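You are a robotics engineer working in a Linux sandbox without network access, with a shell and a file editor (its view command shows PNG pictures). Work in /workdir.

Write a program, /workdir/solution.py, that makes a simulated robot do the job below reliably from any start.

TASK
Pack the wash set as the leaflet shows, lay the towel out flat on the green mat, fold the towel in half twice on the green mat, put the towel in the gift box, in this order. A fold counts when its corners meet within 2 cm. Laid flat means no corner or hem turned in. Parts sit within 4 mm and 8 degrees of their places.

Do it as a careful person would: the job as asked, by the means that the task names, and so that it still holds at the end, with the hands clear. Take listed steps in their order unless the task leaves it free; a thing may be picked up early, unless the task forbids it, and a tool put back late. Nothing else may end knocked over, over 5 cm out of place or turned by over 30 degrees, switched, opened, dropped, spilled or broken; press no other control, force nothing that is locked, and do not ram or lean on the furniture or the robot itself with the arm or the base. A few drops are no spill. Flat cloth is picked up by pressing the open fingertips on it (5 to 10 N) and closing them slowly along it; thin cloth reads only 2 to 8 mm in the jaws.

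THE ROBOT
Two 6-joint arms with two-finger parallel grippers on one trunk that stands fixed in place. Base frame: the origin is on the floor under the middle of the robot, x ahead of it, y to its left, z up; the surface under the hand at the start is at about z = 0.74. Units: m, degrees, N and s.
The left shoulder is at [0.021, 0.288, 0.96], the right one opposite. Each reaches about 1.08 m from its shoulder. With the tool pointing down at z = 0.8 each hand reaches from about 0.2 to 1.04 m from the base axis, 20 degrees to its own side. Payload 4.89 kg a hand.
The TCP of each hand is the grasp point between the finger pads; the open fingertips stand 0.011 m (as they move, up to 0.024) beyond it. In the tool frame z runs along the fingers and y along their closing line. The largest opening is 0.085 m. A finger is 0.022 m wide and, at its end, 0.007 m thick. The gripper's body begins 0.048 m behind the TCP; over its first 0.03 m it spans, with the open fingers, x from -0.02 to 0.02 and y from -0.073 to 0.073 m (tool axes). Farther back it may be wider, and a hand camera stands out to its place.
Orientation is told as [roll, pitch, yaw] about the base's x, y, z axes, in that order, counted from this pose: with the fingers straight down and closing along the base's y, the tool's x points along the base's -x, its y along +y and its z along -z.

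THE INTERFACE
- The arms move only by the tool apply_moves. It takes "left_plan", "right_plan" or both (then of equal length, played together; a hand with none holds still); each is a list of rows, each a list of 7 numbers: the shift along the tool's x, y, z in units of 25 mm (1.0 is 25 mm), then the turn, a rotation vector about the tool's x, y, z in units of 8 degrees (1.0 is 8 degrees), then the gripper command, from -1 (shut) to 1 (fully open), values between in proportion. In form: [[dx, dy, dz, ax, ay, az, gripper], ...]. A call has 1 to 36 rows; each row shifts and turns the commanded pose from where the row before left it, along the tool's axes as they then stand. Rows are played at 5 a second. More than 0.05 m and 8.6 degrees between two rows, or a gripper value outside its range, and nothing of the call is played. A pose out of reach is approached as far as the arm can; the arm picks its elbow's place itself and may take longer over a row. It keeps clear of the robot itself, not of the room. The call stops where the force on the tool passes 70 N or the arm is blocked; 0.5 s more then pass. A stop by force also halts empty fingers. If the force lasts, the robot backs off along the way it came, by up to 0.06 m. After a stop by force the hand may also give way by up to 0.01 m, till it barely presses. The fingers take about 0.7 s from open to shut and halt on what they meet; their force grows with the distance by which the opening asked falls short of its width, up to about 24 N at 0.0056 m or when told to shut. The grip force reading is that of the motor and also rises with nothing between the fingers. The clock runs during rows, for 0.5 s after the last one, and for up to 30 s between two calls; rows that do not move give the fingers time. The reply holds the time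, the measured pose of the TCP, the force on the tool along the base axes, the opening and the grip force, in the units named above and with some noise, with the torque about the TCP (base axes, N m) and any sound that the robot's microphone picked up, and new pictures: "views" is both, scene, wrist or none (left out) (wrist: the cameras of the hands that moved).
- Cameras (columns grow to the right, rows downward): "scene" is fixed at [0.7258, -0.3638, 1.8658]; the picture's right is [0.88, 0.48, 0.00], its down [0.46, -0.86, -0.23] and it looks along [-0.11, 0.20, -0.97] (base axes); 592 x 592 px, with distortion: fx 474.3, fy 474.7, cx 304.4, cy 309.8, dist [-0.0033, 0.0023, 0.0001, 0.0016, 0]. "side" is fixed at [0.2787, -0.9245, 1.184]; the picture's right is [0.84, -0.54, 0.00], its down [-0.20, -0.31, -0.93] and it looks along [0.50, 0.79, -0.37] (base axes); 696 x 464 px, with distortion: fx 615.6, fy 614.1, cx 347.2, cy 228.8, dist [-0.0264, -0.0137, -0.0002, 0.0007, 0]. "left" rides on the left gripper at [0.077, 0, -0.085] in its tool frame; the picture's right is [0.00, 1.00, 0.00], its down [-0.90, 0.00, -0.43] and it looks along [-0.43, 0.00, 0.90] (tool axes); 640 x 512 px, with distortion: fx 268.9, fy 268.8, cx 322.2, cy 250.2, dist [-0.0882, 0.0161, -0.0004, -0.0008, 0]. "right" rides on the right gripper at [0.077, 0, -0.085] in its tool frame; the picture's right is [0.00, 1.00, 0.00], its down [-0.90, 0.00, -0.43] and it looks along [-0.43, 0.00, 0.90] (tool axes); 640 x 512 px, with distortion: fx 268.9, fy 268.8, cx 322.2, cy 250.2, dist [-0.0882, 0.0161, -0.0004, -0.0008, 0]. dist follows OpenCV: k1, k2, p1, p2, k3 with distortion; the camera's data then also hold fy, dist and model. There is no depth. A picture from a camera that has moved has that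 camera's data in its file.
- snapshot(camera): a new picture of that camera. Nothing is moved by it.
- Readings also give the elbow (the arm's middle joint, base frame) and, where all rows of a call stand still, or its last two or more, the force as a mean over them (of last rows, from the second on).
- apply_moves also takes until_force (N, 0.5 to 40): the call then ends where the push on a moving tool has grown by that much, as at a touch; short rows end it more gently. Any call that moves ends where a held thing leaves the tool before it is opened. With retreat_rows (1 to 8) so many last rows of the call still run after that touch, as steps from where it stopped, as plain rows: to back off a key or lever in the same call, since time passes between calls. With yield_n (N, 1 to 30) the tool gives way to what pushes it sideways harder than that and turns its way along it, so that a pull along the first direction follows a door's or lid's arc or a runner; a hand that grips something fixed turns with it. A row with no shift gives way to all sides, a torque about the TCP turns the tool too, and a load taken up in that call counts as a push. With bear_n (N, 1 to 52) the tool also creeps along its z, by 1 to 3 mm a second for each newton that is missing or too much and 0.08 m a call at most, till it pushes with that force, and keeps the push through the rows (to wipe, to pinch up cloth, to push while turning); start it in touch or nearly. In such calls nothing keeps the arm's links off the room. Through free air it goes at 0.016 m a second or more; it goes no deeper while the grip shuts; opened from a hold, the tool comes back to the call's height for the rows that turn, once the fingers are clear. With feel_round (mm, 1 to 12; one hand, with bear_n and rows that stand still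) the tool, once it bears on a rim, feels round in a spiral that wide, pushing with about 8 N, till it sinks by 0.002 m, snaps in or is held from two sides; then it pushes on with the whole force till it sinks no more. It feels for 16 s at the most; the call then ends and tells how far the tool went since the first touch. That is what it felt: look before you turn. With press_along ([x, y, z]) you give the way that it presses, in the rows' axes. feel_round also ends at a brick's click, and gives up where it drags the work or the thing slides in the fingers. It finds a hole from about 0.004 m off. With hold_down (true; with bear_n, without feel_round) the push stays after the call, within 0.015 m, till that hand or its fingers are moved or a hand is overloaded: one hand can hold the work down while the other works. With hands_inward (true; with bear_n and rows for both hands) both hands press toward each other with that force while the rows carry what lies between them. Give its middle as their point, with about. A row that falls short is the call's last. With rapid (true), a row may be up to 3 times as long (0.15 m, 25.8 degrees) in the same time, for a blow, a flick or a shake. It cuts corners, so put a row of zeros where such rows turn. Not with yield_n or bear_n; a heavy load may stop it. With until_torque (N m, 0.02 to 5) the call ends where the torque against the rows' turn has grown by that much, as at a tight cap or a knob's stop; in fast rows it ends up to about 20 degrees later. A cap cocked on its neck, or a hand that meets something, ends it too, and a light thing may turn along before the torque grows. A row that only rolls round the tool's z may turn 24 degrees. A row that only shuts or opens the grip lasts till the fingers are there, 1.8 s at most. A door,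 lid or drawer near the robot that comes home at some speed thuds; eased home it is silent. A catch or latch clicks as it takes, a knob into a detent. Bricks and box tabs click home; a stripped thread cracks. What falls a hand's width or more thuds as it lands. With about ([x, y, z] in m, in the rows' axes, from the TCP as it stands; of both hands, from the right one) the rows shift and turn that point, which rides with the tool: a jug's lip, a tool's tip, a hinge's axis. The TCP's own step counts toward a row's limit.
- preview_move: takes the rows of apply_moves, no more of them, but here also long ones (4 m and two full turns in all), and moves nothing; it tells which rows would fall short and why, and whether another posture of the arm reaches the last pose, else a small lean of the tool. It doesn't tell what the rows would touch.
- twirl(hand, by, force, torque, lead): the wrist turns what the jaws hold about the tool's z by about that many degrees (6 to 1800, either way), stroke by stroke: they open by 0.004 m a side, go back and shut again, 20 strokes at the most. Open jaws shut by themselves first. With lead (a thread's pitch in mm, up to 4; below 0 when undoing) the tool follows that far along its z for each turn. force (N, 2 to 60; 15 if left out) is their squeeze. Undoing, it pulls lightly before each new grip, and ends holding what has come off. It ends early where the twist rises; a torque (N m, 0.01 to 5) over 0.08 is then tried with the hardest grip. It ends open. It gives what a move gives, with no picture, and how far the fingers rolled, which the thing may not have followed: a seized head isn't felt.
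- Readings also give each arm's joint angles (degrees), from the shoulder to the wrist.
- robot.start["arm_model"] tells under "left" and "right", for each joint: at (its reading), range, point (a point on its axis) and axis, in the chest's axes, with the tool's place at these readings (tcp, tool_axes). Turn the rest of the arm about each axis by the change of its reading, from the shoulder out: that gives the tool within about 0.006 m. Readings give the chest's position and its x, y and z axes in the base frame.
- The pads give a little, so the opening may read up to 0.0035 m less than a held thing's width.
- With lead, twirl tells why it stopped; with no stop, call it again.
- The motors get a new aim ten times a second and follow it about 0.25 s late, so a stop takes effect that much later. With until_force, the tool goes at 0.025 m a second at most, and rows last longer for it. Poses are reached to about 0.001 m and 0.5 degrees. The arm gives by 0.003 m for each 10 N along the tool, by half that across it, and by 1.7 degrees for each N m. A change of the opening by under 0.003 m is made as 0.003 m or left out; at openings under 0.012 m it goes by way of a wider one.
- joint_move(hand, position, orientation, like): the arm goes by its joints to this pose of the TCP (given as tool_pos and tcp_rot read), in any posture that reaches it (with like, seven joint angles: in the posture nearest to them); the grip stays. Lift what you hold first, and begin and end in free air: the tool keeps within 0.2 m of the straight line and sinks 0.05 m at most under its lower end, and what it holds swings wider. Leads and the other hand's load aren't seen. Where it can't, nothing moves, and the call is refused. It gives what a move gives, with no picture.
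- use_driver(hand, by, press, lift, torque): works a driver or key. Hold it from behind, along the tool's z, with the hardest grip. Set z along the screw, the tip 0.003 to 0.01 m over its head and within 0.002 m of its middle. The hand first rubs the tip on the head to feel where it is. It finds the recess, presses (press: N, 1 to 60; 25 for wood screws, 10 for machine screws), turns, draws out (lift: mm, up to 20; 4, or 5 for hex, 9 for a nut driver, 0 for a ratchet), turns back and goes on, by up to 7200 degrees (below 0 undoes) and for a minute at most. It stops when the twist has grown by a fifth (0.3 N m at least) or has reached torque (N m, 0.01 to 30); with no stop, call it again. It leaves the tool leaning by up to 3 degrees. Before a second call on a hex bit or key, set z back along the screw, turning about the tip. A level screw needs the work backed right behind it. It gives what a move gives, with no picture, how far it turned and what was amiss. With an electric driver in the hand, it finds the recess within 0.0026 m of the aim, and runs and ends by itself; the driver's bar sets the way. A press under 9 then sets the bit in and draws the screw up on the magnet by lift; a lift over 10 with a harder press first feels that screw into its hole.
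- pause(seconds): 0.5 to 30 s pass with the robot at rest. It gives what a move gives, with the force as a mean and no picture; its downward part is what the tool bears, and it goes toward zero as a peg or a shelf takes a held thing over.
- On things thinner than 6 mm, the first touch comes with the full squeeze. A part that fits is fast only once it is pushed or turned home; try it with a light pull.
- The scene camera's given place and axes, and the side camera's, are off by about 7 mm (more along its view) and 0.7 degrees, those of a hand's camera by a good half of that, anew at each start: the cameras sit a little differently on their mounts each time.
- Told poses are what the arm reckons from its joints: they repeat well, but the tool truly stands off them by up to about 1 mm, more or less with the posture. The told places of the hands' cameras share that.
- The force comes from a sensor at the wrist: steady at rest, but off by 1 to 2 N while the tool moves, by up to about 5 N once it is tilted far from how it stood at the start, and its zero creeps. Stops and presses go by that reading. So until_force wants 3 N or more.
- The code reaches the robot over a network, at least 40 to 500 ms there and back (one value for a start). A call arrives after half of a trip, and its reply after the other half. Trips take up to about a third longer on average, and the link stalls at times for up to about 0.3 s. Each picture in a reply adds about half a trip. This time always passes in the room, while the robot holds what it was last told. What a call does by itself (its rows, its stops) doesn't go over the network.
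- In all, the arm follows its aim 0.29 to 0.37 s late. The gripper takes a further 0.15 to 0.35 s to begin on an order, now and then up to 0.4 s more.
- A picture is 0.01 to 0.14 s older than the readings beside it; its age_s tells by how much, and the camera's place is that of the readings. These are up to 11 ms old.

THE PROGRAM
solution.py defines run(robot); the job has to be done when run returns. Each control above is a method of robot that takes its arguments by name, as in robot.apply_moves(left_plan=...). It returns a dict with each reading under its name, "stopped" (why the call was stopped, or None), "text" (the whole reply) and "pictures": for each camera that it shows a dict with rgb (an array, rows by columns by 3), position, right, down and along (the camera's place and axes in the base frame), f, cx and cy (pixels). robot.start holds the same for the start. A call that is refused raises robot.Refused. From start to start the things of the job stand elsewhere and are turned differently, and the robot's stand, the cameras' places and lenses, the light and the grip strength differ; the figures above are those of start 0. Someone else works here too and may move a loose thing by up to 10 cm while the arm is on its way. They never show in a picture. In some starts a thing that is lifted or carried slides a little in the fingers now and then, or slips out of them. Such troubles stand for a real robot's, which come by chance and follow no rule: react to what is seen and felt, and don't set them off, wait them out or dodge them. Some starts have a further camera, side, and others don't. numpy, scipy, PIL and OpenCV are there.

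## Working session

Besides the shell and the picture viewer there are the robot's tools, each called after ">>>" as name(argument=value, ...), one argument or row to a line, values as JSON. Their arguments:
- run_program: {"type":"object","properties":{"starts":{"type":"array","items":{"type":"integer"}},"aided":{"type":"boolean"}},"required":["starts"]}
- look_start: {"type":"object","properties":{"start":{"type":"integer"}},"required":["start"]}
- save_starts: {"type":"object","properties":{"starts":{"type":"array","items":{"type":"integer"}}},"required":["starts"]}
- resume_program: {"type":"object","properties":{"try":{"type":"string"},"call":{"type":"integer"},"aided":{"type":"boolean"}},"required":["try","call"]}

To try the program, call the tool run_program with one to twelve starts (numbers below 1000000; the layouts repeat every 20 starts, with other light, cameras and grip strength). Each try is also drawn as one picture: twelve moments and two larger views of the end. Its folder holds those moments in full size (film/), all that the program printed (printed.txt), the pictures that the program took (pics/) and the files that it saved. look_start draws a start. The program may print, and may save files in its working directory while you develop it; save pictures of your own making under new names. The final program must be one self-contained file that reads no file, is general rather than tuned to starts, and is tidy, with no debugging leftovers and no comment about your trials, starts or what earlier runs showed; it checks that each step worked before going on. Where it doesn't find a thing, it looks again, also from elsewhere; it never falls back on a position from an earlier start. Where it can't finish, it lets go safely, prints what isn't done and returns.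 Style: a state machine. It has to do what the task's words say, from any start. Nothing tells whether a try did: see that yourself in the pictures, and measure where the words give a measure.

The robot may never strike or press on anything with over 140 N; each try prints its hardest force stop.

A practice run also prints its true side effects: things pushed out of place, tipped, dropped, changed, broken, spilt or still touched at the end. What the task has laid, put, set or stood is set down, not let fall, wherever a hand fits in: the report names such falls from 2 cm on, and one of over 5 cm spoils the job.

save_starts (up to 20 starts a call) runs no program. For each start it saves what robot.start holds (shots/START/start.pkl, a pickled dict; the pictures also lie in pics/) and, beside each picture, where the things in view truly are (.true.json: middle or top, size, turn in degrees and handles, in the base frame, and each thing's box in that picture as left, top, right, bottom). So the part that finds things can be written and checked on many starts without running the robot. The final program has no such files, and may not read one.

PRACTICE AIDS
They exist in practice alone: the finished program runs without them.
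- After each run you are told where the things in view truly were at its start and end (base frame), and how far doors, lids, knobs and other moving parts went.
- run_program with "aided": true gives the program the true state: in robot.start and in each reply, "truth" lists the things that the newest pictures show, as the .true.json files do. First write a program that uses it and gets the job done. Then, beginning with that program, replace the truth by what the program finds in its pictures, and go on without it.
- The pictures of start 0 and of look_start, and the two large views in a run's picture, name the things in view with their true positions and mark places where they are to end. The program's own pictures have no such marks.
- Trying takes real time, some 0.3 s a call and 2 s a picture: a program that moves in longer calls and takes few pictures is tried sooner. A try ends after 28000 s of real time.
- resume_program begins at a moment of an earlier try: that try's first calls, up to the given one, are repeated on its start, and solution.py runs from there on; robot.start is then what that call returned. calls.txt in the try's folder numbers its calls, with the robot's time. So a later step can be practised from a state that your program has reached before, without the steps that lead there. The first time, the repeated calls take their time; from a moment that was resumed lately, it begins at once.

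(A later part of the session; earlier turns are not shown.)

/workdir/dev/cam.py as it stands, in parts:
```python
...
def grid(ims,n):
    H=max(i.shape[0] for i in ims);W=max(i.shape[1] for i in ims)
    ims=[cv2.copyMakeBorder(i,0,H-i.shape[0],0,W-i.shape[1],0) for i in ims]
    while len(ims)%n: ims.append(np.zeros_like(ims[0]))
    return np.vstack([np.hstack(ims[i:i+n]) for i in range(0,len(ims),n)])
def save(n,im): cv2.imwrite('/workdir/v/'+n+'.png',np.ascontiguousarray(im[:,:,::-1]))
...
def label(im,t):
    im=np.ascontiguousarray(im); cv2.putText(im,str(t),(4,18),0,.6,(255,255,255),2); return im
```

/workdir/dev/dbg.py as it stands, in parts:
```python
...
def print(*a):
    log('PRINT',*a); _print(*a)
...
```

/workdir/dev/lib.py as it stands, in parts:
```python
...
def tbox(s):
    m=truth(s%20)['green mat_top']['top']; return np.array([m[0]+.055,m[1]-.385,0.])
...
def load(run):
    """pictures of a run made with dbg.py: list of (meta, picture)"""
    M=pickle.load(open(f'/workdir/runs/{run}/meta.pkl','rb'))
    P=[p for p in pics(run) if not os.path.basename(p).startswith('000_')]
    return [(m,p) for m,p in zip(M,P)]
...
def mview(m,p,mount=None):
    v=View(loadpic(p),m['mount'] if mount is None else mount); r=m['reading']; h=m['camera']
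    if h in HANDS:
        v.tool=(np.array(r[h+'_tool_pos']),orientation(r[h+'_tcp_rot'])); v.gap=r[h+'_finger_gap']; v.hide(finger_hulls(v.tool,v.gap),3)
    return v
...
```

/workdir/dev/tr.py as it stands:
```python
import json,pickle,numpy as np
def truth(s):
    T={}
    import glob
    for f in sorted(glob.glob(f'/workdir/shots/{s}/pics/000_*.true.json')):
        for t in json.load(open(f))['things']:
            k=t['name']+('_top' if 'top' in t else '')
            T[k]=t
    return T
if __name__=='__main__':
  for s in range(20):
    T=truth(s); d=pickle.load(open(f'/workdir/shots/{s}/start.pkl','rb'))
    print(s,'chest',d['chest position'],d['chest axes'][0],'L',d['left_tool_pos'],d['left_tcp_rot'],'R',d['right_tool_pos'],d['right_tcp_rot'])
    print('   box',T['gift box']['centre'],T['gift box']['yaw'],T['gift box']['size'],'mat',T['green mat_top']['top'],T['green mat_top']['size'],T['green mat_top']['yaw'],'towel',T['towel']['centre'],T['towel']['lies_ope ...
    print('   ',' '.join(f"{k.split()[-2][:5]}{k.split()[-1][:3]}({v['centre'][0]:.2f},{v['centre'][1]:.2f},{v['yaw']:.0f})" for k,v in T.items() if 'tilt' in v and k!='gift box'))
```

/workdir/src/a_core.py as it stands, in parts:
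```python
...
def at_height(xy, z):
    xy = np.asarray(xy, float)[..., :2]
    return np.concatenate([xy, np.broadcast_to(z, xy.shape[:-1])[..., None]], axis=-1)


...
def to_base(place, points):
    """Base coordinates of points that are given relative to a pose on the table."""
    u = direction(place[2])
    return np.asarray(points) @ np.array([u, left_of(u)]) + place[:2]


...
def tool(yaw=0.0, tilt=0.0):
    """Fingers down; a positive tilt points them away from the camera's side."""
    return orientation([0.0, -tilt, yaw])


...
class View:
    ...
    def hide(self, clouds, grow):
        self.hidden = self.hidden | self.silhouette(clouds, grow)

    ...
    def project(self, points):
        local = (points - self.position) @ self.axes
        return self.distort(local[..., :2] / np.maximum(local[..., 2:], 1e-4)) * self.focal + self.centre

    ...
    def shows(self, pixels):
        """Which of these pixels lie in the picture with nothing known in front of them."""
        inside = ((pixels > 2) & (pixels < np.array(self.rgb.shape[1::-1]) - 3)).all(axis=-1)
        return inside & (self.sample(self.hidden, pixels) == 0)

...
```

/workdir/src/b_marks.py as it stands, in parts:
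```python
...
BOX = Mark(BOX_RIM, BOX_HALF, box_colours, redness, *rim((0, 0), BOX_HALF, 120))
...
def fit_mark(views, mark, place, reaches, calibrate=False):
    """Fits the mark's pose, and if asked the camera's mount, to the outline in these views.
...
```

```bash
cd /workdir/dev; cat t25.py; python3 t25.py 016; cat wt.py; cat mock.py
```

```text
from lib import *
mm=lambda a:' '.join('%d,%d'%tuple(x) for x in np.round(np.array(a).reshape(-1,2)*1000))
rows=[]; res=.002
for r in sorted(runs_of(sys.argv[1]),key=lambda r:int(r.split('start')[1])):
    s=int(r.split('start')[1]); mat=np.array([*truth(s%20)['green mat_top']['top'][:2],0]); L=load(r); log=open(f'/workdir/runs/{r}/log.txt').read().split('\n')
    P_=eval([l for l in log if l.startswith('PARAM')][0][6:]); V=P_.get('V',-90)
    L=[(m,p) for m,p in L if ':' not in m['tag'] and 'towel' in m['truth'] and m['reading'][m['camera']+'_tool_pos'][2]>.94]
    ff=[i for i,(m,p) in enumerate(L) if m['tag']=='Tfold_first']; 
    if not ff: continue
    C=np.array(L[ff[-1]-1][0]['truth']['towel']['own_corners']); k=np.argsort(C[:,1]); order=[*sorted(k[:2],key=lambda i:-C[i,0]),*sorted(k[2:],key=lambda i:C[i,0])]
    st=[l[11:] for l in log if l.startswith('STATE trial')]; sl=[l.split()[1:] for l in log if l.startswith('   slid')]; cl=[l.split()[1] for l in log if l.startswith('   clamp')]
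    row=[]; k=0; line=''
    for m,p in L[ff[-1]:]:
        t=m['tag'][1:]
        if t in('fold_first','draw_near'): continue
        C=np.array(m['truth']['towel']['own_corners'])[order,:2]; o=C[1:]-C[0]; mx=np.linalg.norm(C[:,None]-C[None],axis=-1).max()
        if t!='fold_second': o=to_local(np.array([0,0,V]),o)
        if t=='fold_second': print(s,mat[0],'fold',mm(o),f'max {mx*1e3:.0f}',{k:P_[k] for k in sys.argv[2:]})
        elif t=='slid': line=f'    {st[k]} | slid {sl[k] if k<len(sl) else ""} {mm(o)}'.replace("'",'')
        else: print(line,'| gap',cl[k],'|',mm(o),f'max {mx*1e3:.0f}'); k+=1
        v=mview(m,p); cx,cy=(0.055,-0.32) if m['camera']=='right' else (-.12,-.06)
        g=to_base(mat,grid_round((cx,cy),(0.16,0.14),res))[::-1,::-1]; im=np.ascontiguousarray(v.plan(v.rgb,g,0.755))
        for c in C: cv2.circle(im,tuple(int(round(x)) for x in (((cx+.16,cy+.14)-to_local(mat,c))/res)[::-1]),2,(255,0,0))
        row.append(label(im,f"{s} {t[:10]}"))
    N=7; row=row[:N]; rows+=row+[np.zeros((5,5,3),np.uint8)]*(N-len(row))
save('a',grid(rows,14))
0 0.77 fold -1,-3 -2,-8 -9,0 max 11 {}
     V-90 over0.042 th58 rz0.765 5 | slid [-0.0464, -0.0586, 3.7779] -2,-6 -2,-10 -11,-8 | gap 0.014 | -6,-11 -5,-5 -7,5 max 16
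     V-90 over0.042 th40 rz0.765 5 | slid [-0.0404, -0.06, 4.49] -6,-10 -4,-10 -8,-4 | gap 0.0155 | -8,-13 -7,-3 -7,9 max 22
     V-90 over0.042 th58 rz0.765 3 | slid [-0.0396, -0.0589, 4.2285] -9,-10 -7,-7 -7,2 | gap 0.0137 | -7,-10 -4,8 -3,20 max 30
3 0.67 fold -3,-1 -4,-6 -12,4 max 13 {}
     V-90 over0.032 th58 rz0.777 3 | slid [-0.041, -0.0648, 10.4557] -4,-3 -5,-9 -13,-3 | gap 0.0853 | -3,-2 32,126 -29,84 max 133
     V-90 over0.032 th40 rz0.777 5 | slid [-0.0297, -0.0626, 8.3566] -6,-3 46,113 -14,76 | gap 0.0047 | -8,-5 46,70 45,114 max 130
     V-90 over0.042 th58 rz0.765 5 | slid [-0.041, -0.0673, 13.5412] -8,-6 37,60 35,104 | gap 0.0853 | -8,-6 37,60 35,104 max 118
4 0.82 fold -1,1 0,-1 3,11 max 12 {}
     V180 over0.042 th58 rz0.777 5 | slid [-0.0429, -0.0554, -4.7325] 3,1 7,1 14,15 | gap 0.0128 | -12,-7 -10,-9 0,12 max 23
     V180 over0.032 th40 rz0.777 3 | slid [-0.0301, -0.0601, 1.7006] 0,-7 3,-9 11,12 | gap 0.0124 | -14,-11 -36,-7 -63,23 max 67
5 0.82 fold -3,-10 1,-5 -9,-3 max 10 {}
     V-90 over0.032 th40 rz0.777 3 | slid [-0.0367, -0.0675, 11.3911] -2,-10 1,-7 -11,-6 | gap 0.0135 | -3,-15 0,-8 -8,-6 max 15
     V-90 over0.042 th40 rz0.777 3 | slid [-0.0112, -0.0622, 6.7289] -4,-14 0,-8 -8,-6 | gap 0.0096 | -6,-16 -1,-7 -7,-5 max 17
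     V-90 over0.032 th40 rz0.777 3 | slid [-0.0308, -0.0601, 4.187] -6,-15 -1,-8 -7,-7 | gap 0.0106 | -3,-15 2,-5 -2,-1 max 15
6 0.87 fold 0,-2 0,-5 -5,5 max 11 {}
     V-90 over0.032 th40 rz0.765 5 | slid [-0.0373, -0.0615, 5.3689] 0,-3 0,-7 -5,-1 | gap 0.0112 | 3,-7 3,-4 3,10 max 17
     V-90 over0.032 th40 rz0.765 5 | slid [-0.0329, -0.0596, 5.0836] 2,-8 2,-6 2,6 | gap 0.0104 | 1,-5 0,1 1,15 max 20
     V-90 over0.042 th40 rz0.777 3 | slid [-0.0283, -0.06, 6.159] 0,-6 0,0 1,14 | gap 0.01 | 0,-5 0,3 3,16 max 21
7 0.77 fold -4,-3 -2,6 2,15 max 19 {}
     V180 over0.042 th40 rz0.777 5 | slid [-0.0432, -0.0587, -5.5221] -1,-2 4,7 11,19 | gap 0.0139 | -4,-102 5,-93 10,-72 max 102
     V180 over0.032 th58 rz0.765 5 | slid [-0.0291, -0.0632, -0.6032] -18,-100 -9,-91 -2,-69 | gap 0.0115 | -21,-100 -14,-94 -5,-71 max 102
     V180 over0.032 th40 rz0.777 3 | slid [-0.0241, -0.0622, -2.0421] -38,-97 -29,-90 -20,-65 | gap 0.0121 | -39,-87 -25,-77 -22,-45 max 95
10 0.67 fold -1,4 1,7 3,15 max 15 {}
     V0 over0.042 th40 rz0.765 5 | slid [-0.0435, -0.0611, -2.5746] -1,4 1,6 3,15 | gap 0.0168 | 3,0 13,7 17,18 max 25
     V0 over0.032 th58 rz0.765 5 | slid [-0.0315, -0.0601, -4.513] 3,0 11,6 16,17 | gap 0.0851 | -1,0 7,6 12,18 max 22
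11 0.87 fold 0,-2 1,0 -5,8 max 11 {}
     V0 over0.032 th40 rz0.777 5 | slid [-0.0308, -0.0622, -1.5953] -1,-2 0,0 -6,8 | gap 0.0115 | -3,-4 11,-1 11,10 max 20
     V0 over0.042 th40 rz0.777 3 | slid [-0.0268, -0.059, -2.3291] -3,-4 11,-1 10,10 | gap 0.0096 | -15,-5 6,1 7,10 max 27
     V0 over0.042 th58 rz0.765 3 | slid [-0.0408, -0.0591, -3.3065] -15,-5 5,1 5,10 | gap 0.0124 | -4,-5 16,0 21,10 max 29
13 0.77 fold -2,0 1,1 3,11 max 12 {}
     V-90 over0.042 th40 rz0.777 3 | slid [-0.0415, -0.0607, 2.6627] -2,-4 1,-12 2,-5 | gap 0.0127 | -89,52 -13,43 -54,-10 max 103
     V-90 over0.032 th58 rz0.777 5 | slid [-0.0253, -0.0578, 5.3073] -70,51 10,17 -51,-9 | gap 0.0127 | -68,113 13,53 -45,28 max 132
     V-90 over0.042 th40 rz0.765 3 | slid [-0.0358, -0.0608, 6.299] -79,91 14,35 -48,17 | gap 0.0101 | -49,115 31,54 -26,44 max 125
16 0.67 fold -4,-6 -7,-8 -17,-3 max 17 {}
     V-90 over0.032 th58 rz0.777 5 | slid [-0.035, -0.0579, 4.9165] -3,-6 -7,-11 -17,-7 | gap 0.0848 | -6,-7 24,90 -3,43 max 102
     V-90 over0.042 th58 rz0.765 3 | slid [-0.0365, -0.062, 3.1364] -7,-8 24,76 0,28 | gap 0.0853 | -6,-8 25,73 1,24 max 87
18 0.72 fold -10,0 0,7 1,10 max 15 {}
     V-90 over0.032 th40 rz0.777 3 | slid [-0.0368, -0.0646, 1.3383] -11,-2 1,-3 2,-3 | gap 0.0121 | -15,-11 -1,4 2,10 max 27
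     V-90 over0.032 th40 rz0.765 5 | slid [-0.0287, -0.0604, 2.8171] -16,-10 -2,2 1,8 | gap 0.0177 | -13,-8 1,17 7,25 max 39
     V-90 over0.042 th58 rz0.765 3 | slid [-0.0371, -0.0606, 2.8805] -14,-4 1,9 7,16 | gap 0.0116 | -13,-7 2,21 9,34 max 47
19 0.82 fold -1,2 -1,2 3,10 max 10 {}
     V-90 over0.032 th58 rz0.777 5 | slid [-0.0315, -0.0629, 0.3205] -4,-6 -1,-10 2,-4 | gap 0.0101 | -2,-4 0,-2 7,12 max 18
     V-90 over0.032 th58 rz0.765 5 | slid [-0.0317, -0.0595, 2.6163] -3,-8 -1,-11 6,0 | gap 0.0108 | -2,-5 1,0 9,14 max 22
     V-90 over0.032 th58 rz0.765 5 | slid [-0.0326, -0.0598, 4.061] -4,-8 0,-7 7,7 | gap 0.0108 | -2,-5 1,0 9,16 max 24
from lib import *
from collections import defaultdict
D=defaultdict(list); rows=[]; N=int(sys.argv[2]) if len(sys.argv)>2 else 8; res=.0022
mm=lambda a:' '.join('%d,%d'%tuple(x) for x in np.round(np.array(a).reshape(-1,2)*1000))
for r in sorted(runs_of(sys.argv[1]),key=lambda r:int(r.split('start')[1])):
    s=int(r.split('start')[1]); mat=np.array([*truth(s%20)['green mat_top']['top'][:2],0]); L=load(r)
    L=[(m,p) for m,p in L if m['tag'].startswith('T') and ':' not in m['tag'] and 'towel' in m['truth'] and m['camera']!='scene' and m['reading'][m['camera']+'_tool_pos'][2]>.94 and m['tag']!='Tlay_packet']
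    par=[l for l in open(f'/workdir/runs/{r}/log.txt') if l.startswith('PARAM')]; par=' '.join('%s=%s'%kv for kv in eval(par[0][6:]).items() if kv[0] in sys.argv[3:]) if par else ''
    ff=[i for i,(m,p) in enumerate(L) if m['tag']=='Tfold_first']
    if not ff: print(s,'no fold'); continue
    C=np.array(L[ff[-1]-1][0]['truth']['towel']['own_corners']); k=np.argsort(C[:,1]); R=sorted(k[:2],key=lambda i:-C[i,0]); Lf=sorted(k[2:],key=lambda i:C[i,0]); order=[*R,*Lf]
    line=f'{s:2d}'; row=[]; prev=None
    for m,p in L[ff[-1]-1:]:
        C=np.array(m['truth']['towel']['own_corners'])[order,:2]; t=m['tag'][1:]
        if t in('fold_first','draw_near'): line+=f' |{t[-5:]} R {mm(C[1]-C[0])} L {mm(C[2]-C[3])}'
        elif t.startswith(('fold_s','trial','pack','check')):
            o=C[1:]-C[0]; mx=np.linalg.norm(C[:,None]-C[None],axis=-1).max()
            if t.startswith('trial'): D[t].append(f'{s}:[{mm(o-prev)}] {mx*1e3:.0f}')
            else: line+=f' |{t[-6:]} {mm(o)} max {mx*1e3:.0f}'
            prev=o
        v=mview(m,p); cx,cy=(0.055,-0.33) if m['camera']=='right' else (0,0)
        g=to_base(mat,grid_round((cx,cy),(0.2,0.2),res))[::-1,::-1]; im=np.ascontiguousarray(v.plan(v.rgb,g,0.748))
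        for c in C: cv2.circle(im,tuple(int(round(x)) for x in (((cx+.2,cy+.2)-to_local(mat,c))/res)[::-1]),2,(255,0,0))
        row.append(label(im,f"{s} {t}"))
    print(line,par); row=row[:N]; rows+=row+[np.zeros((5,5,3),np.uint8)]*(N-len(row))
for t in sorted(D): print(t,'; '.join(D[t]))
save('a',grid(rows,N*(2 if N<=4 else 1)))
"""kinematic stand-in for smoke tests of the towel states"""
import sys,os,runpy,numpy as np,cv2,pickle,random
sys.path.insert(0,'/workdir/dev')
os.makedirs('/tmp/mock',exist_ok=True); os.chdir('/tmp/mock')
S=runpy.run_path('/workdir/solution.py'); G=S['run'].__globals__
from scipy.spatial.transform import Rotation
from tr import truth
s=int(sys.argv[1]); FAIL=float(sys.argv[2]) if len(sys.argv)>2 else 0; random.seed(int(sys.argv[3]) if len(sys.argv)>3 else 0)
m=np.array(truth(s)['green mat_top']['top'][:2])
SH=dict(heap=[(-.05,.16),(0.0,.22),(.07,.24),(.08,.33),(-.04,.39),(-.08,.38)],kite=[(-.04,-.16),(.04,-.05),(.07,.2),(.04,.25),(-.17,.1)],
 flat=[(-.16,-.15),(.14,-.15),(.14,.15),(-.16,.15)],half=[(-.015,-.15),(.14,-.15),(.14,.15),(-.015,.15)],quarter=[(-.015,-.15),(.14,-.15),(.14,.01),(-.015,.01)],box=[(-.02,-.39),(.135,-.39),(.135,-.235),(-.02,-.235)])
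class Robot:
    Refused=Exception
    def __init__(r):
        r.start=pickle.load(open(f'/workdir/shots/{s}/start.pkl','rb')); r.start['truth']=[dict(name='green mat',top=[*m,.742])]
        r.P={h:(np.array(r.start[h+'_tool_pos']),G['orientation'](r.start[h+'_tcp_rot'])) for h in G['HANDS']}; r.gap=dict(left=.085,right=.085); r.k=0; r.t=0
    def read(r,stopped=None):
        d=dict(t=r.t,stopped=stopped,text='')
        for h,(p,R) in r.P.items():
            d.update({h+'_tool_pos':np.round(p,4).tolist(),h+'_tcp_rot':np.round(Rotation.from_matrix(R@np.diag([-1,1,-1])).as_euler('xyz',degrees=True),2).tolist(),h+'_force':[0,0,0],h+'_finger_gap':r.gap[h],h+'_grip_force':0})
        return d
    def apply_moves(r,**k):
        stop=None
        for h in r.P:
            plan=k.get(h+'_plan')
            if plan is None: continue
            assert 1<=len(plan)<=36
            p,R=r.P[h]
            for row in np.array(plan):
                assert np.linalg.norm(row[:3])<=2 and np.linalg.norm(row[3:6])*8<=8.6 and abs(row[6])<=1,row
                p=p+R@row[:3]*.025; R=R@Rotation.from_rotvec(row[3:6]*8,degrees=True).as_matrix(); r.gap[h]=max((row[6]+1)*.0425,.005)
                if not G['within_reach'](h,p,R,.81): print('REACH',h,np.round(p,3))
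            r.P[h]=(p,R)
            if random.random()<FAIL and r.gap[h]<.006: r.gap[h]=0.0; stop=None if 'bear_n' in k else 'the held thing left the tool'
        if 'bear_n' in k and r.gap[h]>0: r.k=min(r.k+(k['bear_n']>6),5)
        if k.get('bear_n')==3.5:
            for n in('half','quarter'): SH[n]=[(x-.135,y) for x,y in SH[n]]
        r.t+=len(plan if plan else k['left_plan'])/5+.5
        return r.read(stop)
    def pause(r,seconds): return r.read()
    def snapshot(r,camera):
        c=dict(r.start['pictures'][camera])
        if camera in r.P:
            p,R=r.P[camera]; c.update(position=p+R@[.077,0,-.085],right=R@[0,1,0],down=R@[-.9028,0,-.43],along=R@[-.43,0,.9028])
            v=G['View'](c); px=np.stack(np.meshgrid(np.arange(640),np.arange(512)),-1); xy=v.on_plane(px,.743)-m
            im=G['mat_colours'](xy).astype(np.uint8); poly=np.array(list(SH.values())[r.k]); poly=np.vstack([np.linspace(a,b,20) for a,b in zip(poly,np.roll(poly,-1,0))])
            cv2.fillPoly(im,[np.round(v.project(G['at_height'](poly+m,.745))).astype(np.int32)],(190,150,50)); c['rgb']=im
        q=np.array(list(SH.values())[r.k])[[0,1,2,3]]+m
        return dict(r.read(),pictures={camera:c},truth=[dict(name='towel',centre=[*q.mean(0),.75],own_corners=G['at_height'](q,.745).tolist(),lies_open=1)])
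r=Robot(); S['run'](r); print('t',r.t)
```

View /workdir/v/a.png

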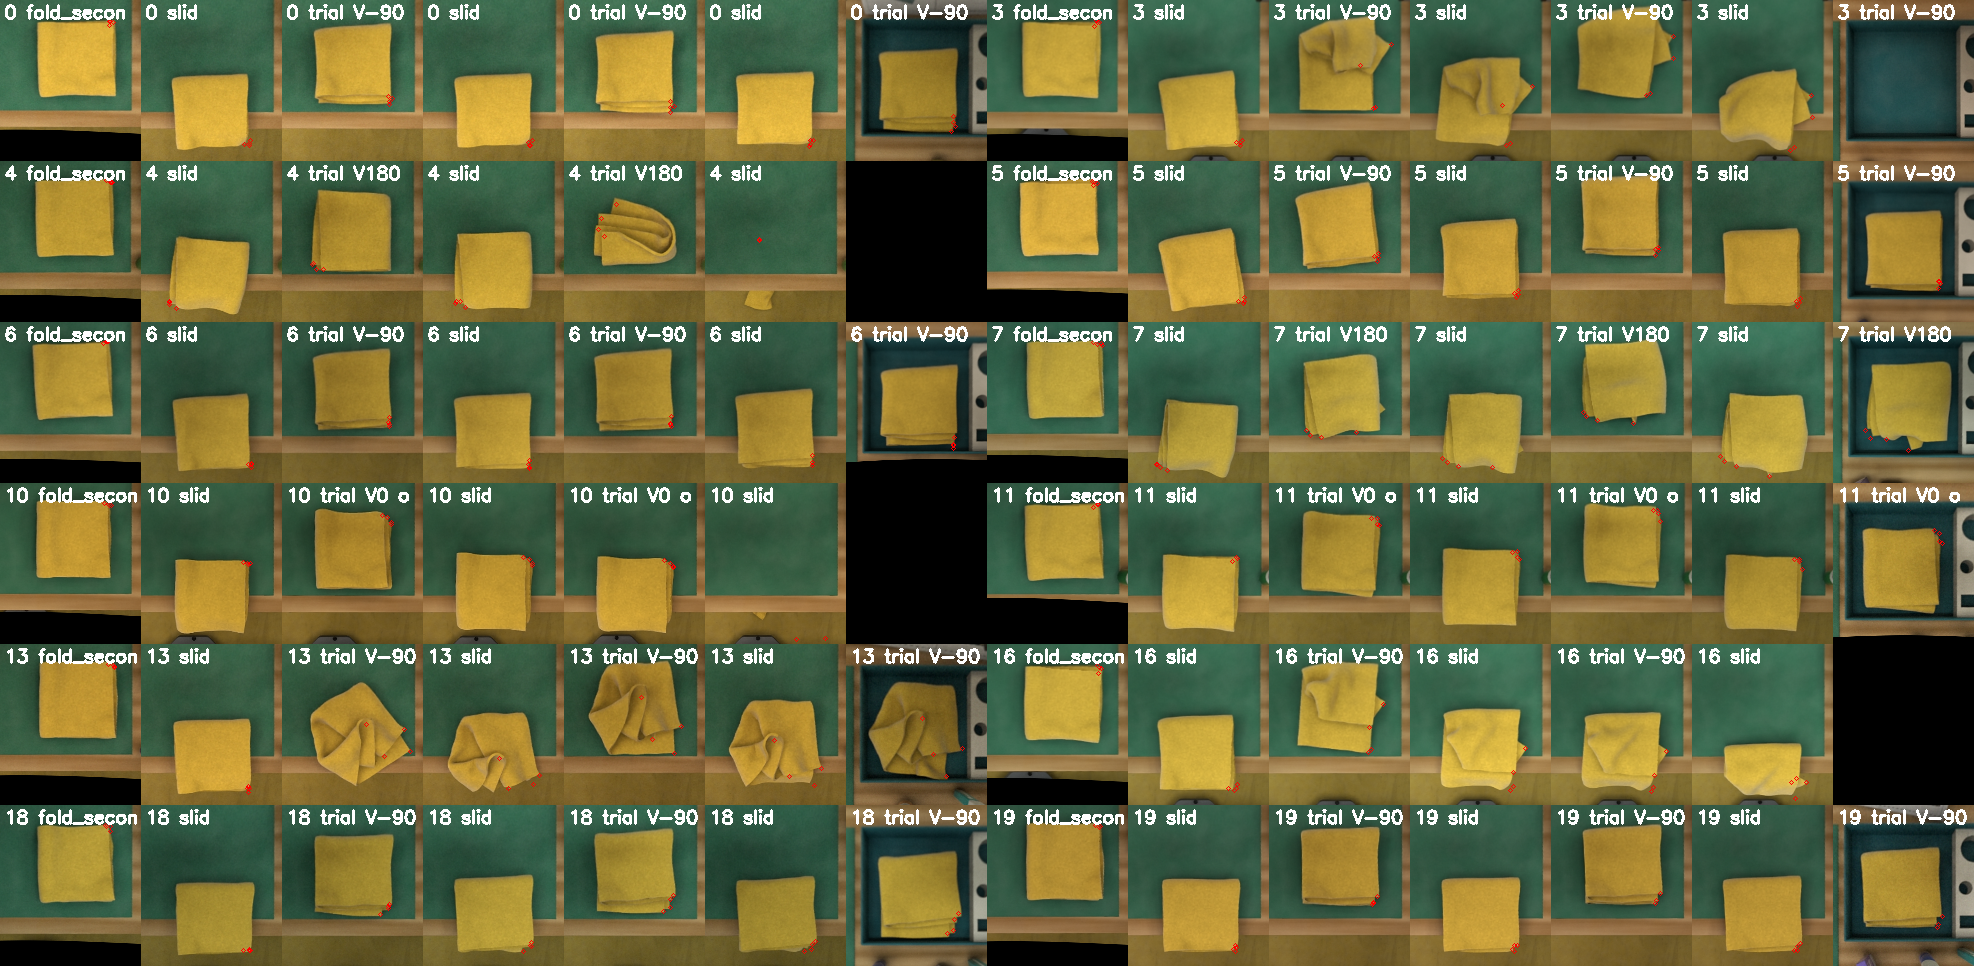

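```bash
cd /workdir/dev; cat lib.py; grep -n "STATE trial" -A22 ../runs/016_start13/log.txt | head -48 | cut -c1-230
```

```text
import sys,os,glob,pickle,json,time
sys.path.insert(0,'/workdir/dev')
for _f in sorted(glob.glob('/workdir/src/[a-g]_*.py')): exec(compile(open(_f).read(),_f,'exec'))
from cam import start,loadpic,pics,grid,label,save,ortho
from tr import truth
TN={'mug':'tooth mug','shampoo':'shampoo bottle','shower gel':'shower gel bottle','toothpaste':'toothpaste tube','toothbrush':'travel toothbrush','soap':'guest soap','floss':'floss pack'}
def tbox(s):
    m=truth(s%20)['green mat_top']['top']; return np.array([m[0]+.055,m[1]-.385,0.])
def tplaces(s):
    T=truth(s%20); return {n:np.array([*T[k]['centre'][:2],T[k]['yaw']]) for n,k in TN.items() if k in T}
def load(run):
    """pictures of a run made with dbg.py: list of (meta, picture)"""
    M=pickle.load(open(f'/workdir/runs/{run}/meta.pkl','rb'))
    P=[p for p in pics(run) if not os.path.basename(p).startswith('000_')]
    return [(m,p) for m,p in zip(M,P)]
def ttp(m,n): t=m['truth'][TN[n]]; return np.array([*t['centre'][:2],t['yaw']])
def mview(m,p,mount=None):
    v=View(loadpic(p),m['mount'] if mount is None else mount); r=m['reading']; h=m['camera']
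    if h in HANDS:
        v.tool=(np.array(r[h+'_tool_pos']),orientation(r[h+'_tcp_rot'])); v.gap=r[h+'_finger_gap']; v.hide(finger_hulls(v.tool,v.gap),3)
    return v
def overlay(v,item,pose,size=270,zoom=2,col=(255,0,0)):
    P,N=outline_of(item,pose,v); uv=v.project(pose[0]+P@pose[1].T); c=v.project(pose[0]+pose[1][:,2]*item.height*.6)
    o=c-size/2/zoom; M=np.array([[zoom,0,-o[0]*zoom],[0,zoom,-o[1]*zoom]],float)
    im=cv2.warpAffine(v.rgb,M,(size,size),flags=cv2.INTER_CUBIC)
    for q in ((uv-o)*zoom)[::2]:
        x,y=np.round(q).astype(int)
        if 0<=x<size and 0<=y<size: im[y,x]=col
    return im
def recal(r):
    f=f'/tmp/cal_{r}.pkl'
    if not os.path.exists(f):
        L=load(r); V=[View(loadpic(p)) for m,p in L if m['tag']=='run:cal' and m['camera']=='right']
        pickle.dump(fit_mark(V,insert_mark(POCKETS),tbox(int(r.split('start')[1])),(.009,.006,.004,.002,.002),True),open(f,'wb'))
    return pickle.load(open(f,'rb'))
def runs_of(k): return sorted(os.path.basename(d) for d in glob.glob(f'/workdir/runs/{k}_*'))
def white_of(r):
    L=load(r); box,mount,_=recal(r); v=View(loadpic([p for m,p in L if m['tag']=='run:cal'][3]),mount)
    return chroma(np.median(v.plan(v.rgb,grid_round(box[:2]+[.03,-.11],(.008,.04),.002),INSERT_TOP).reshape(-1,3),0))
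107:STATE trial V-90 over0.042 th40 rz0.777 3
108-  [slide] t=128.7/284 l p=[0.6988, 0.0315, 0.8241] r=[0.1, -0.1, 90.6] F=[0.0, -0.1, -0.1] gap=0.0739 gf=0.1 
109-  [slide] t=130.0/285 l p=[0.6987, 0.0317, 0.783] r=[0.1, -0.1, 90.4] F=[-0.5, -0.4, 0.3] gap=0.0739 gf=0.1 
110-  [slide] t=134.7/301 l p=[0.5811, 0.0438, 0.7718] r=[-0.1, -0.1, -0.2] F=[0.9, -0.2, 2.5] gap=0.0745 gf=0.3 
111-  [slide] t=136.2/306 l p=[0.5812, 0.0442, 0.831] r=[-0.1, -0.1, -0.2] F=[-0.4, 0.1, -0.2] gap=0.0739 gf=0.1 
112-  [lookp] t=138.1/308 l p=[0.6609, 0.0735, 1.0111] r=[0.3, -0.1, 0.3] F=[-0.5, 0.1, -0.8] gap=0.0832 gf=0.0 r p=[0.5319, -0.2958, 0.9994] r=[0.0, -0.2, -0.1] F=[0.9, 0.4, -0.3] gap=0.0851 gf=0.1 
113-   towel [[0.515, -0.029, 0.735], [0.523, -0.026, 0.721], [0.527, -0.028, 0.716], [0.522, -0.03, 0.748]] 0.26
114-  look 17 left Tslid
115-    outline 0.162 [0.0991, 0.1443, 0.0925, 0.1468] [[0.5572, -0.0318], [0.6562, -0.0278], [0.6495, 0.1163], [0.557, 0.115]]
116-   slid -0.0415 -0.0607 2.6627
117-  [trial] t=142.4/313 l p=[0.4194, 0.5495, 1.0801] r=[0.3, -0.1, 0.3] F=[-0.2, -0.4, -0.1] gap=0.0832 gf=0.0 r p=[0.5184, 0.0424, 0.8878] r=[44.8, -0.1, -89.7] F=[2.6, 2.6, -0.5] gap=0.0851 gf=0.1 
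118-  [trial] t=144.1/315 r p=[0.5167, 0.0425, 0.7471] r=[47.8, 0.1, -89.9] F=[2.4, 3.0, 0.0] gap=0.0851 gf=0.1 
119-  [trial] t=147.6/321 r p=[0.5658, 0.0436, 0.7467] r=[48.2, 0.1, -89.9] F=[2.3, 2.3, -0.8] gap=0.0851 gf=0.0 
120-   towel [[0.518, -0.028, 0.731], [0.529, -0.025, 0.717], [0.533, -0.028, 0.712], [0.523, -0.03, 0.746]] 0.25
121-  look 18 right Tgrip:under
122-  [trial] t=153.4/340 r p=[0.5353, 0.0438, 0.7682] r=[40.6, 0.0, -89.7] F=[3.5, 2.3, 4.2] gap=0.0127 gf=36.2 
123-   towel [[0.498, -0.015, 0.754], [0.513, -0.001, 0.728], [0.513, -0.013, 0.717], [0.51, -0.02, 0.759]] 0.24
124-  look 19 right Tgrip:shut
125-   clamp 0.0127
126-  [trial] t=156.6/354 r p=[0.6355, 0.0417, 0.9387] r=[44.3, 0.0, -90.2] F=[2.3, 2.4, -1.1] gap=0.012 gf=33.5 
127-  [trial] t=158.3/359 r p=[0.7331, 0.0439, 0.9414] r=[45.0, 0.1, -89.8] F=[1.7, 2.4, -0.8] gap=0.012 gf=33.1 
128-   towel [[0.696, -0.016, 0.927], [0.71, -0.002, 0.903], [0.708, -0.005, 0.889], [0.709, -0.022, 0.933]] 0.14
129-  look 20 right Tgrip:hang
--
140:STATE trial V-90 over0.032 th58 rz0.777 5
141-  [slide] t=173.4/399 l p=[0.631, 0.0357, 0.8248] r=[0.1, 0.0, 29.3] F=[-0.4, 0.1, 0.2] gap=0.0752 gf=0.0 
142-  [slide] t=174.7/401 l p=[0.6318, 0.0367, 0.7828] r=[0.2, 0.1, 29.3] F=[-0.1, -0.4, 0.4] gap=0.0752 gf=0.1 
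143-  [slide] t=177.5/410 l p=[0.5878, 0.0433, 0.769] r=[-0.3, -0.2, 0.0] F=[0.4, -0.7, 2.5] gap=0.0752 gf=0.6 
144-  [slide] t=178.8/413 l p=[0.5881, 0.0434, 0.8287] r=[-0.2, -0.2, 0.1] F=[-0.4, -0.3, -0.3] gap=0.0752 gf=0.0 
145-  [lookp] t=180.7/416 l p=[0.6614, 0.0732, 1.0113] r=[-0.1, 0.1, 0.1] F=[-0.9, -0.2, -0.3] gap=0.0851 gf=0.1 r p=[0.531, -0.2956, 1.0003] r=[-0.1, -0.1, 0.2] F=[0.4, 0.4, 0.5] gap=0.0851 gf=0.1 
146-   towel [[0.548, -0.046, 0.751], [0.582, 0.034, 0.809], [0.531, -0.036, 0.703], [0.522, 0.015, 0.764]] 0.27
147-  look 24 left Tslid
148-    outline 0.188 [0.1149, 0.1196, 0.1031, 0.1691] [[0.5572, -0.0416], [0.6688, -0.0144], [0.6578, 0.1046], [0.5572, 0.1274]]
149-   slid -0.0253 -0.0578 5.3073
150-  [trial] t=184.9/420 l p=[0.4197, 0.5484, 1.081] r=[0.0, 0.2, 0.1] F=[-0.5, -0.2, 0.0] gap=0.0851 gf=0.1 r p=[0.5193, 0.0456, 0.8884] r=[44.9, 0.1, -90.0] F=[2.1, 2.3, 0.0] gap=0.0851 gf=0.0 
151-  [trial] t=187.5/422 r p=[0.5107, 0.0458, 0.7504] r=[57.9, 0.1, -90.0] F=[2.8, 3.8, -0.2] gap=0.0851 gf=0.1 
152-  [trial] t=190.2/427 r p=[0.5596, 0.046, 0.7499] r=[57.8, 0.1, -89.9] F=[2.1, 3.6, -0.1] gap=0.0851 gf=0.5 
153-   towel [[0.551, -0.047, 0.75], [0.608, 0.029, 0.799], [0.54, -0.036, 0.701], [0.524, 0.013, 0.771]] 0.26
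154-  look 25 right Tgrip:under
155-  [trial] t=196.7/445 r p=[0.53, 0.0461, 0.7642] r=[58.4, -0.2, -90.2] F=[3.5, 4.0, 3.8] gap=0.0127 gf=35.2 
156-   towel [[0.539, -0.043, 0.762], [0.59, 0.026, 0.792], [0.525, -0.016, 0.706], [0.525, 0.004, 0.771]] 0.25
157-  look 26 right Tgrip:shut
158-   clamp 0.0127
159-  [trial] t=200.2/459 r p=[0.634, 0.0454, 0.9397] r=[44.8, 0.2, -89.8] F=[2.3, 2.8, -1.0] gap=0.0127 gf=34.0 
160-  [trial] t=201.9/464 r p=[0.7337, 0.0443, 0.9415] r=[44.8, 0.0, -89.8] F=[1.8, 2.7, -0.6] gap=0.0127 gf=34.0 
161-   towel [[0.745, -0.043, 0.947], [0.808, 0.028, 0.939], [0.704, -0.009, 0.887], [0.735, -0.001, 0.948]] 0.17
162-  look 27 right Tgrip:hang
--
```

```bash
cd /workdir/dev; sed -n 128,139p ../runs/016_start13/log.txt | cut -c1-200; echo; grep -A1 -B2 "Tgrip:laid" ../runs/016_start5/log.txt | head -4 | cut -c1-200;  grep -A1 -B2 "Tgrip:laid" ../runs/016_start18/log.txt | head -4 | cut -c1-200; cat > t28.py <<'E'
from lib import *
R=[]
for s in (13,5,18):
    L=load(f'016_start{s}'); k=[i for i,(m,p) in enumerate(L) if m['tag']=='Tgrip:shut'][0]
    for m,p in L[k-1:k+4]:
        v=mview(m,p); im=v.rgb.copy()
        if m['camera']=='scene':
            c=v.project(np.array(m['reading']['right_tool_pos'])).astype(int); im=cv2.resize(im[max(c[1]-80,0):c[1]+80,max(c[0]-100,0):c[0]+100],(400,320),interpolation=cv2.INTER_CUBIC)
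        else: im=cv2.resize(im,(400,320))
        R.append(label(im,f'{s} {m["tag"]}'))
save('a',grid(R,5))
E
python3 t28.py
```

```text
   towel [[0.696, -0.016, 0.927], [0.71, -0.002, 0.903], [0.708, -0.005, 0.889], [0.709, -0.022, 0.933]] 0.14
  look 20 right Tgrip:hang
   towel [[0.695, -0.014, 0.925], [0.709, -0.001, 0.902], [0.707, -0.003, 0.889], [0.708, -0.021, 0.931]] 0.16
  look 21 scene Tgrip:hang
  [trial] t=162.4/377 r p=[0.6383, 0.0444, 0.7986] r=[45.1, 0.1, -89.8] F=[2.7, 2.9, 0.0] gap=0.012 gf=32.9 
   towel [[0.6, -0.011, 0.778], [0.613, 0.003, 0.758], [0.615, -0.005, 0.745], [0.612, -0.018, 0.784]] 0.23
  look 22 right Tgrip:laid
  [trial] t=166.3/389 r p=[0.6079, 0.0435, 0.8991] r=[45.0, 0.1, -89.8] F=[2.3, 2.7, -0.7] gap=0.0352 gf=0.0 
  [lookp] t=170.3/394 l p=[0.6599, 0.0738, 1.0114] r=[-0.1, 0.0, -0.2] F=[-0.3, -0.2, -0.1] gap=0.0832 gf=0.0 r p=[0.531, -0.2957, 1.0002] r=[-0.1, 0.0, 0.2] F=[0.1, 0.4, 0.2] gap=0.0851 gf=0.0 
   towel [[0.64, -0.059, 0.752], [0.649, 0.017, 0.801], [0.597, -0.072, 0.745], [0.587, -0.018, 0.769]] 0.31
  look 23 left Ttrial V-90 over0.042 th40 rz0.777
    outline 0.26 [0.1583, 0.1208, 0.1159, 0.1509] [[0.5979, -0.0658], [0.7289, 0.0232], [0.6632, 0.1246], [0.5565, 0.0793]]

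  [trial] t=229.9/496 r p=[0.6887, 0.0454, 0.7982] r=[45.1, 0.1, -90.0] F=[0.9, 2.5, -3.2] gap=0.0132 gf=25.6 
   towel [[0.669, -0.027, 0.767], [0.661, -0.019, 0.759], [0.672, -0.025, 0.752], [0.675, -0.023, 0.786]] 0.23
  look 31 right Tgrip:laid
  [trial] t=233.7/505 r p=[0.6582, 0.0461, 0.8984] r=[45.0, 0.0, -90.0] F=[0.1, 2.2, -3.6] gap=0.0356 gf=0.0 
  [trial] t=162.4/373 r p=[0.5852, 0.0444, 0.7981] r=[45.2, 0.0, -90.0] F=[1.3, -1.0, -2.2] gap=0.0116 gf=33.1 
   towel [[0.566, -0.022, 0.798], [0.568, 0.003, 0.764], [0.566, 0.006, 0.751], [0.575, -0.028, 0.808]] 0.23
  look 22 right Tgrip:laid
  [trial] t=166.5/383 r p=[0.5542, 0.0441, 0.8984] r=[45.0, 0.0, -90.0] F=[1.6, -0.6, -2.5] gap=0.0348 gf=0.0 
```

View /workdir/v/a.png

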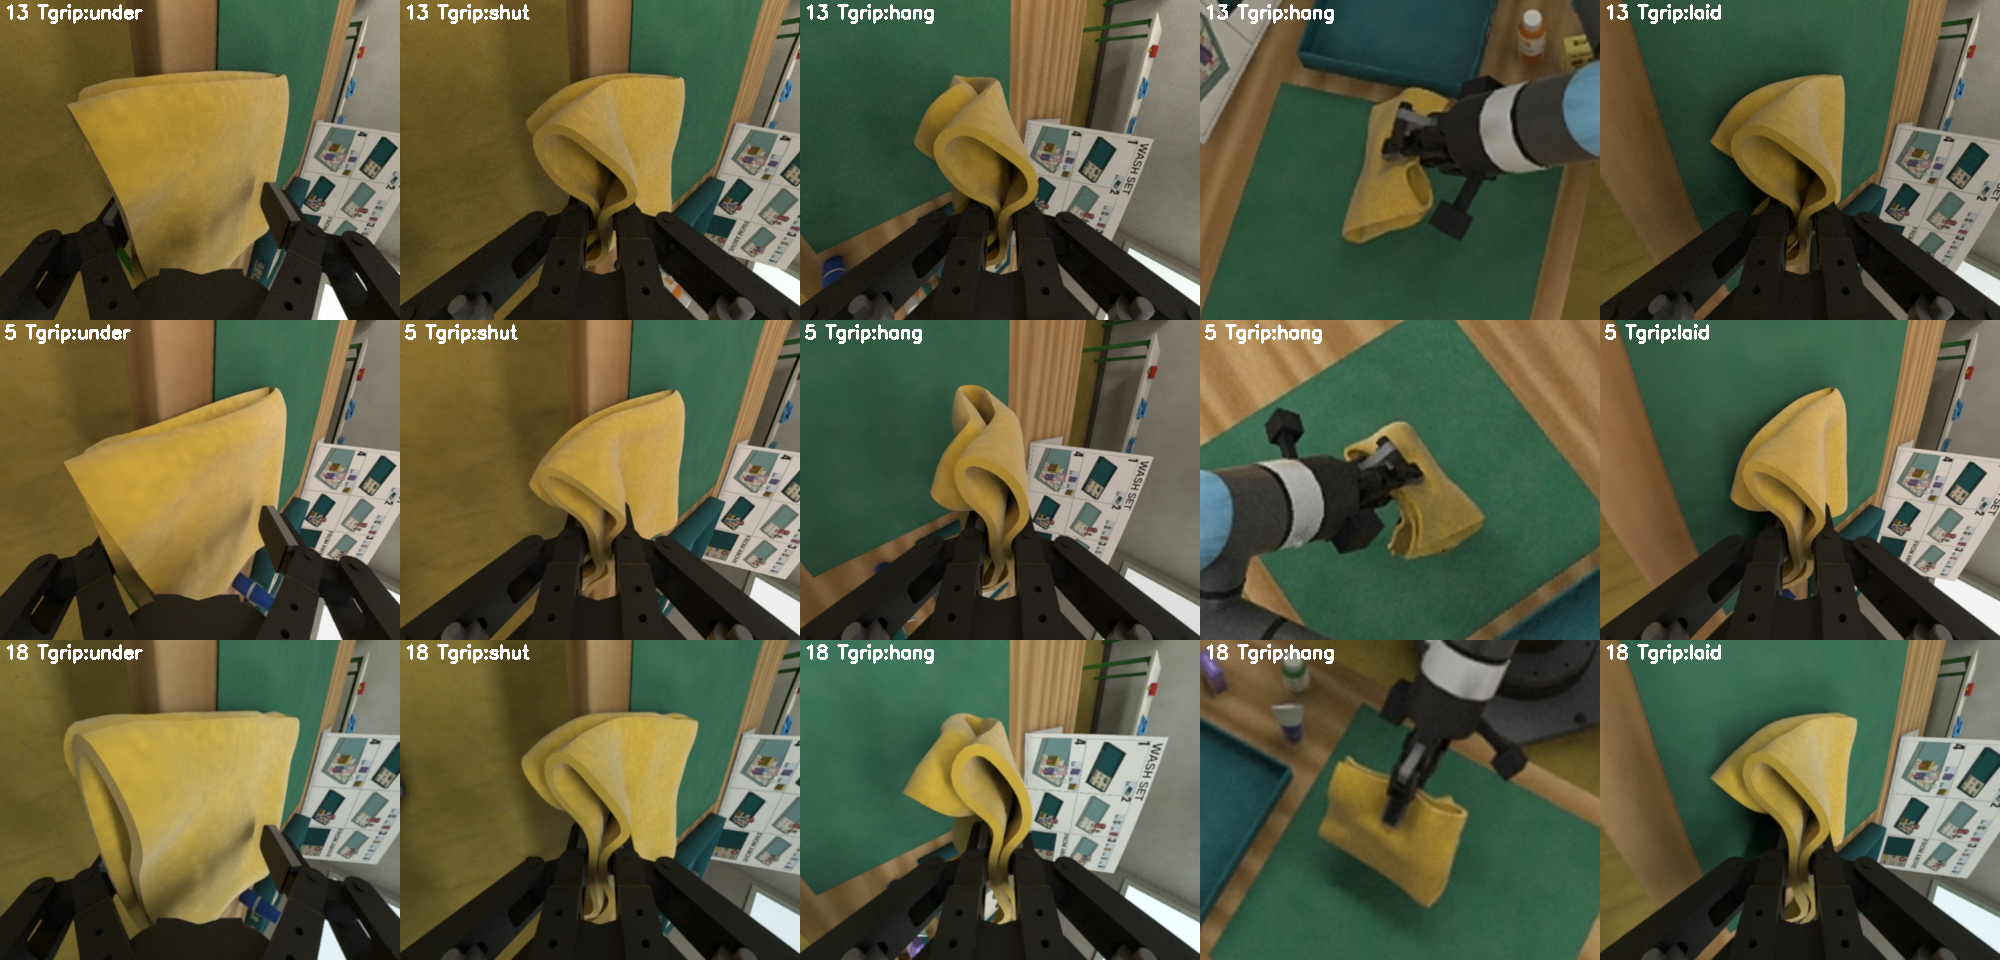

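```bash
cd /workdir/dev; cat > t29.py <<'E'
from lib import *
R=[]
for s in (0,5,6,11,18,19):
    L=load(f'016_start{s}'); k=[i for i,(m,p) in enumerate(L) if m['tag']=='Tgrip:hang' and m['camera']=='right'][-1]
    m,p=L[k]; v=mview(m,p); box=tbox(s); tp=v.tool[0]
    hang=tp+np.array(list(itertools.product((-0.04,0.05),(-0.085,0.085),(0.02,-0.16))))
    v.hide([hang],2)
    P_=at_height(to_base(box,BOX.points),BOX.height); uv=v.project(P_); sh=v.shows(uv[None])[0]
    im=v.rgb.copy(); im[v.hidden>0]//=2
    for q,o in zip(uv,sh): cv2.circle(im,tuple(int(x) for x in q),2,(255,0,0) if o else (0,0,255))
    print(s,sh.sum(),fit_mark([v],BOX,box,np.array([0.005, 0.003, 0.002, 0.0015])*2.5)[::2],box)
    R.append(label(im,f'{s}'))
save('a',grid(R,3))
for s in range(20): print(s,truth(s)['green mat_top']['top'][:2],end='; ')
E
python3 t29.py
```

```text
0 28 (array([ 0.82534584, -0.27961484, -0.23112989]), np.float64(0.8666666666666667)) [ 0.825 -0.28   0.   ]
5 19 (array([ 0.87499557, -0.27862906, -0.05559096]), np.float64(0.8)) [ 0.875 -0.28   0.   ]
6 19 (array([ 0.92977888, -0.17998996,  0.12146772]), np.float64(0.23809523809523808)) [ 0.925 -0.18   0.   ]
11 28 (array([ 0.92753166, -0.32899137,  0.0470563 ]), np.float64(0.9629629629629629)) [ 0.925 -0.33   0.   ]
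18 27 (array([ 0.77368904, -0.27774282,  0.57888039]), np.float64(0.8571428571428571)) [ 0.775 -0.28   0.   ]
19 26 (array([ 0.87956723, -0.28155707,  0.03765724]), np.float64(0.9642857142857143)) [ 0.875 -0.28   0.   ]
0 [0.77, 0.105]; 1 [0.72, 0.105]; 2 [0.82, 0.155]; 3 [0.67, 0.205]; 4 [0.82, 0.105]; 5 [0.82, 0.105]; 6 [0.87, 0.205]; 7 [0.77, 0.205]; 8 [0.87, 0.055]; 9 [0.77, 0.055]; 10 [0.67, 0.005]; 11 [0.87, 0.055]; 12 [0.67, 0.055]; 13 [0.77, 0.105]; 14 [0.82, 0.005]; 15 [0.87, 0.055]; 16 [0.67, 0.105]; 17 [0.82, 0.205]; 18 [0.72, 0.105]; 19 [0.82, 0.105]; 
```

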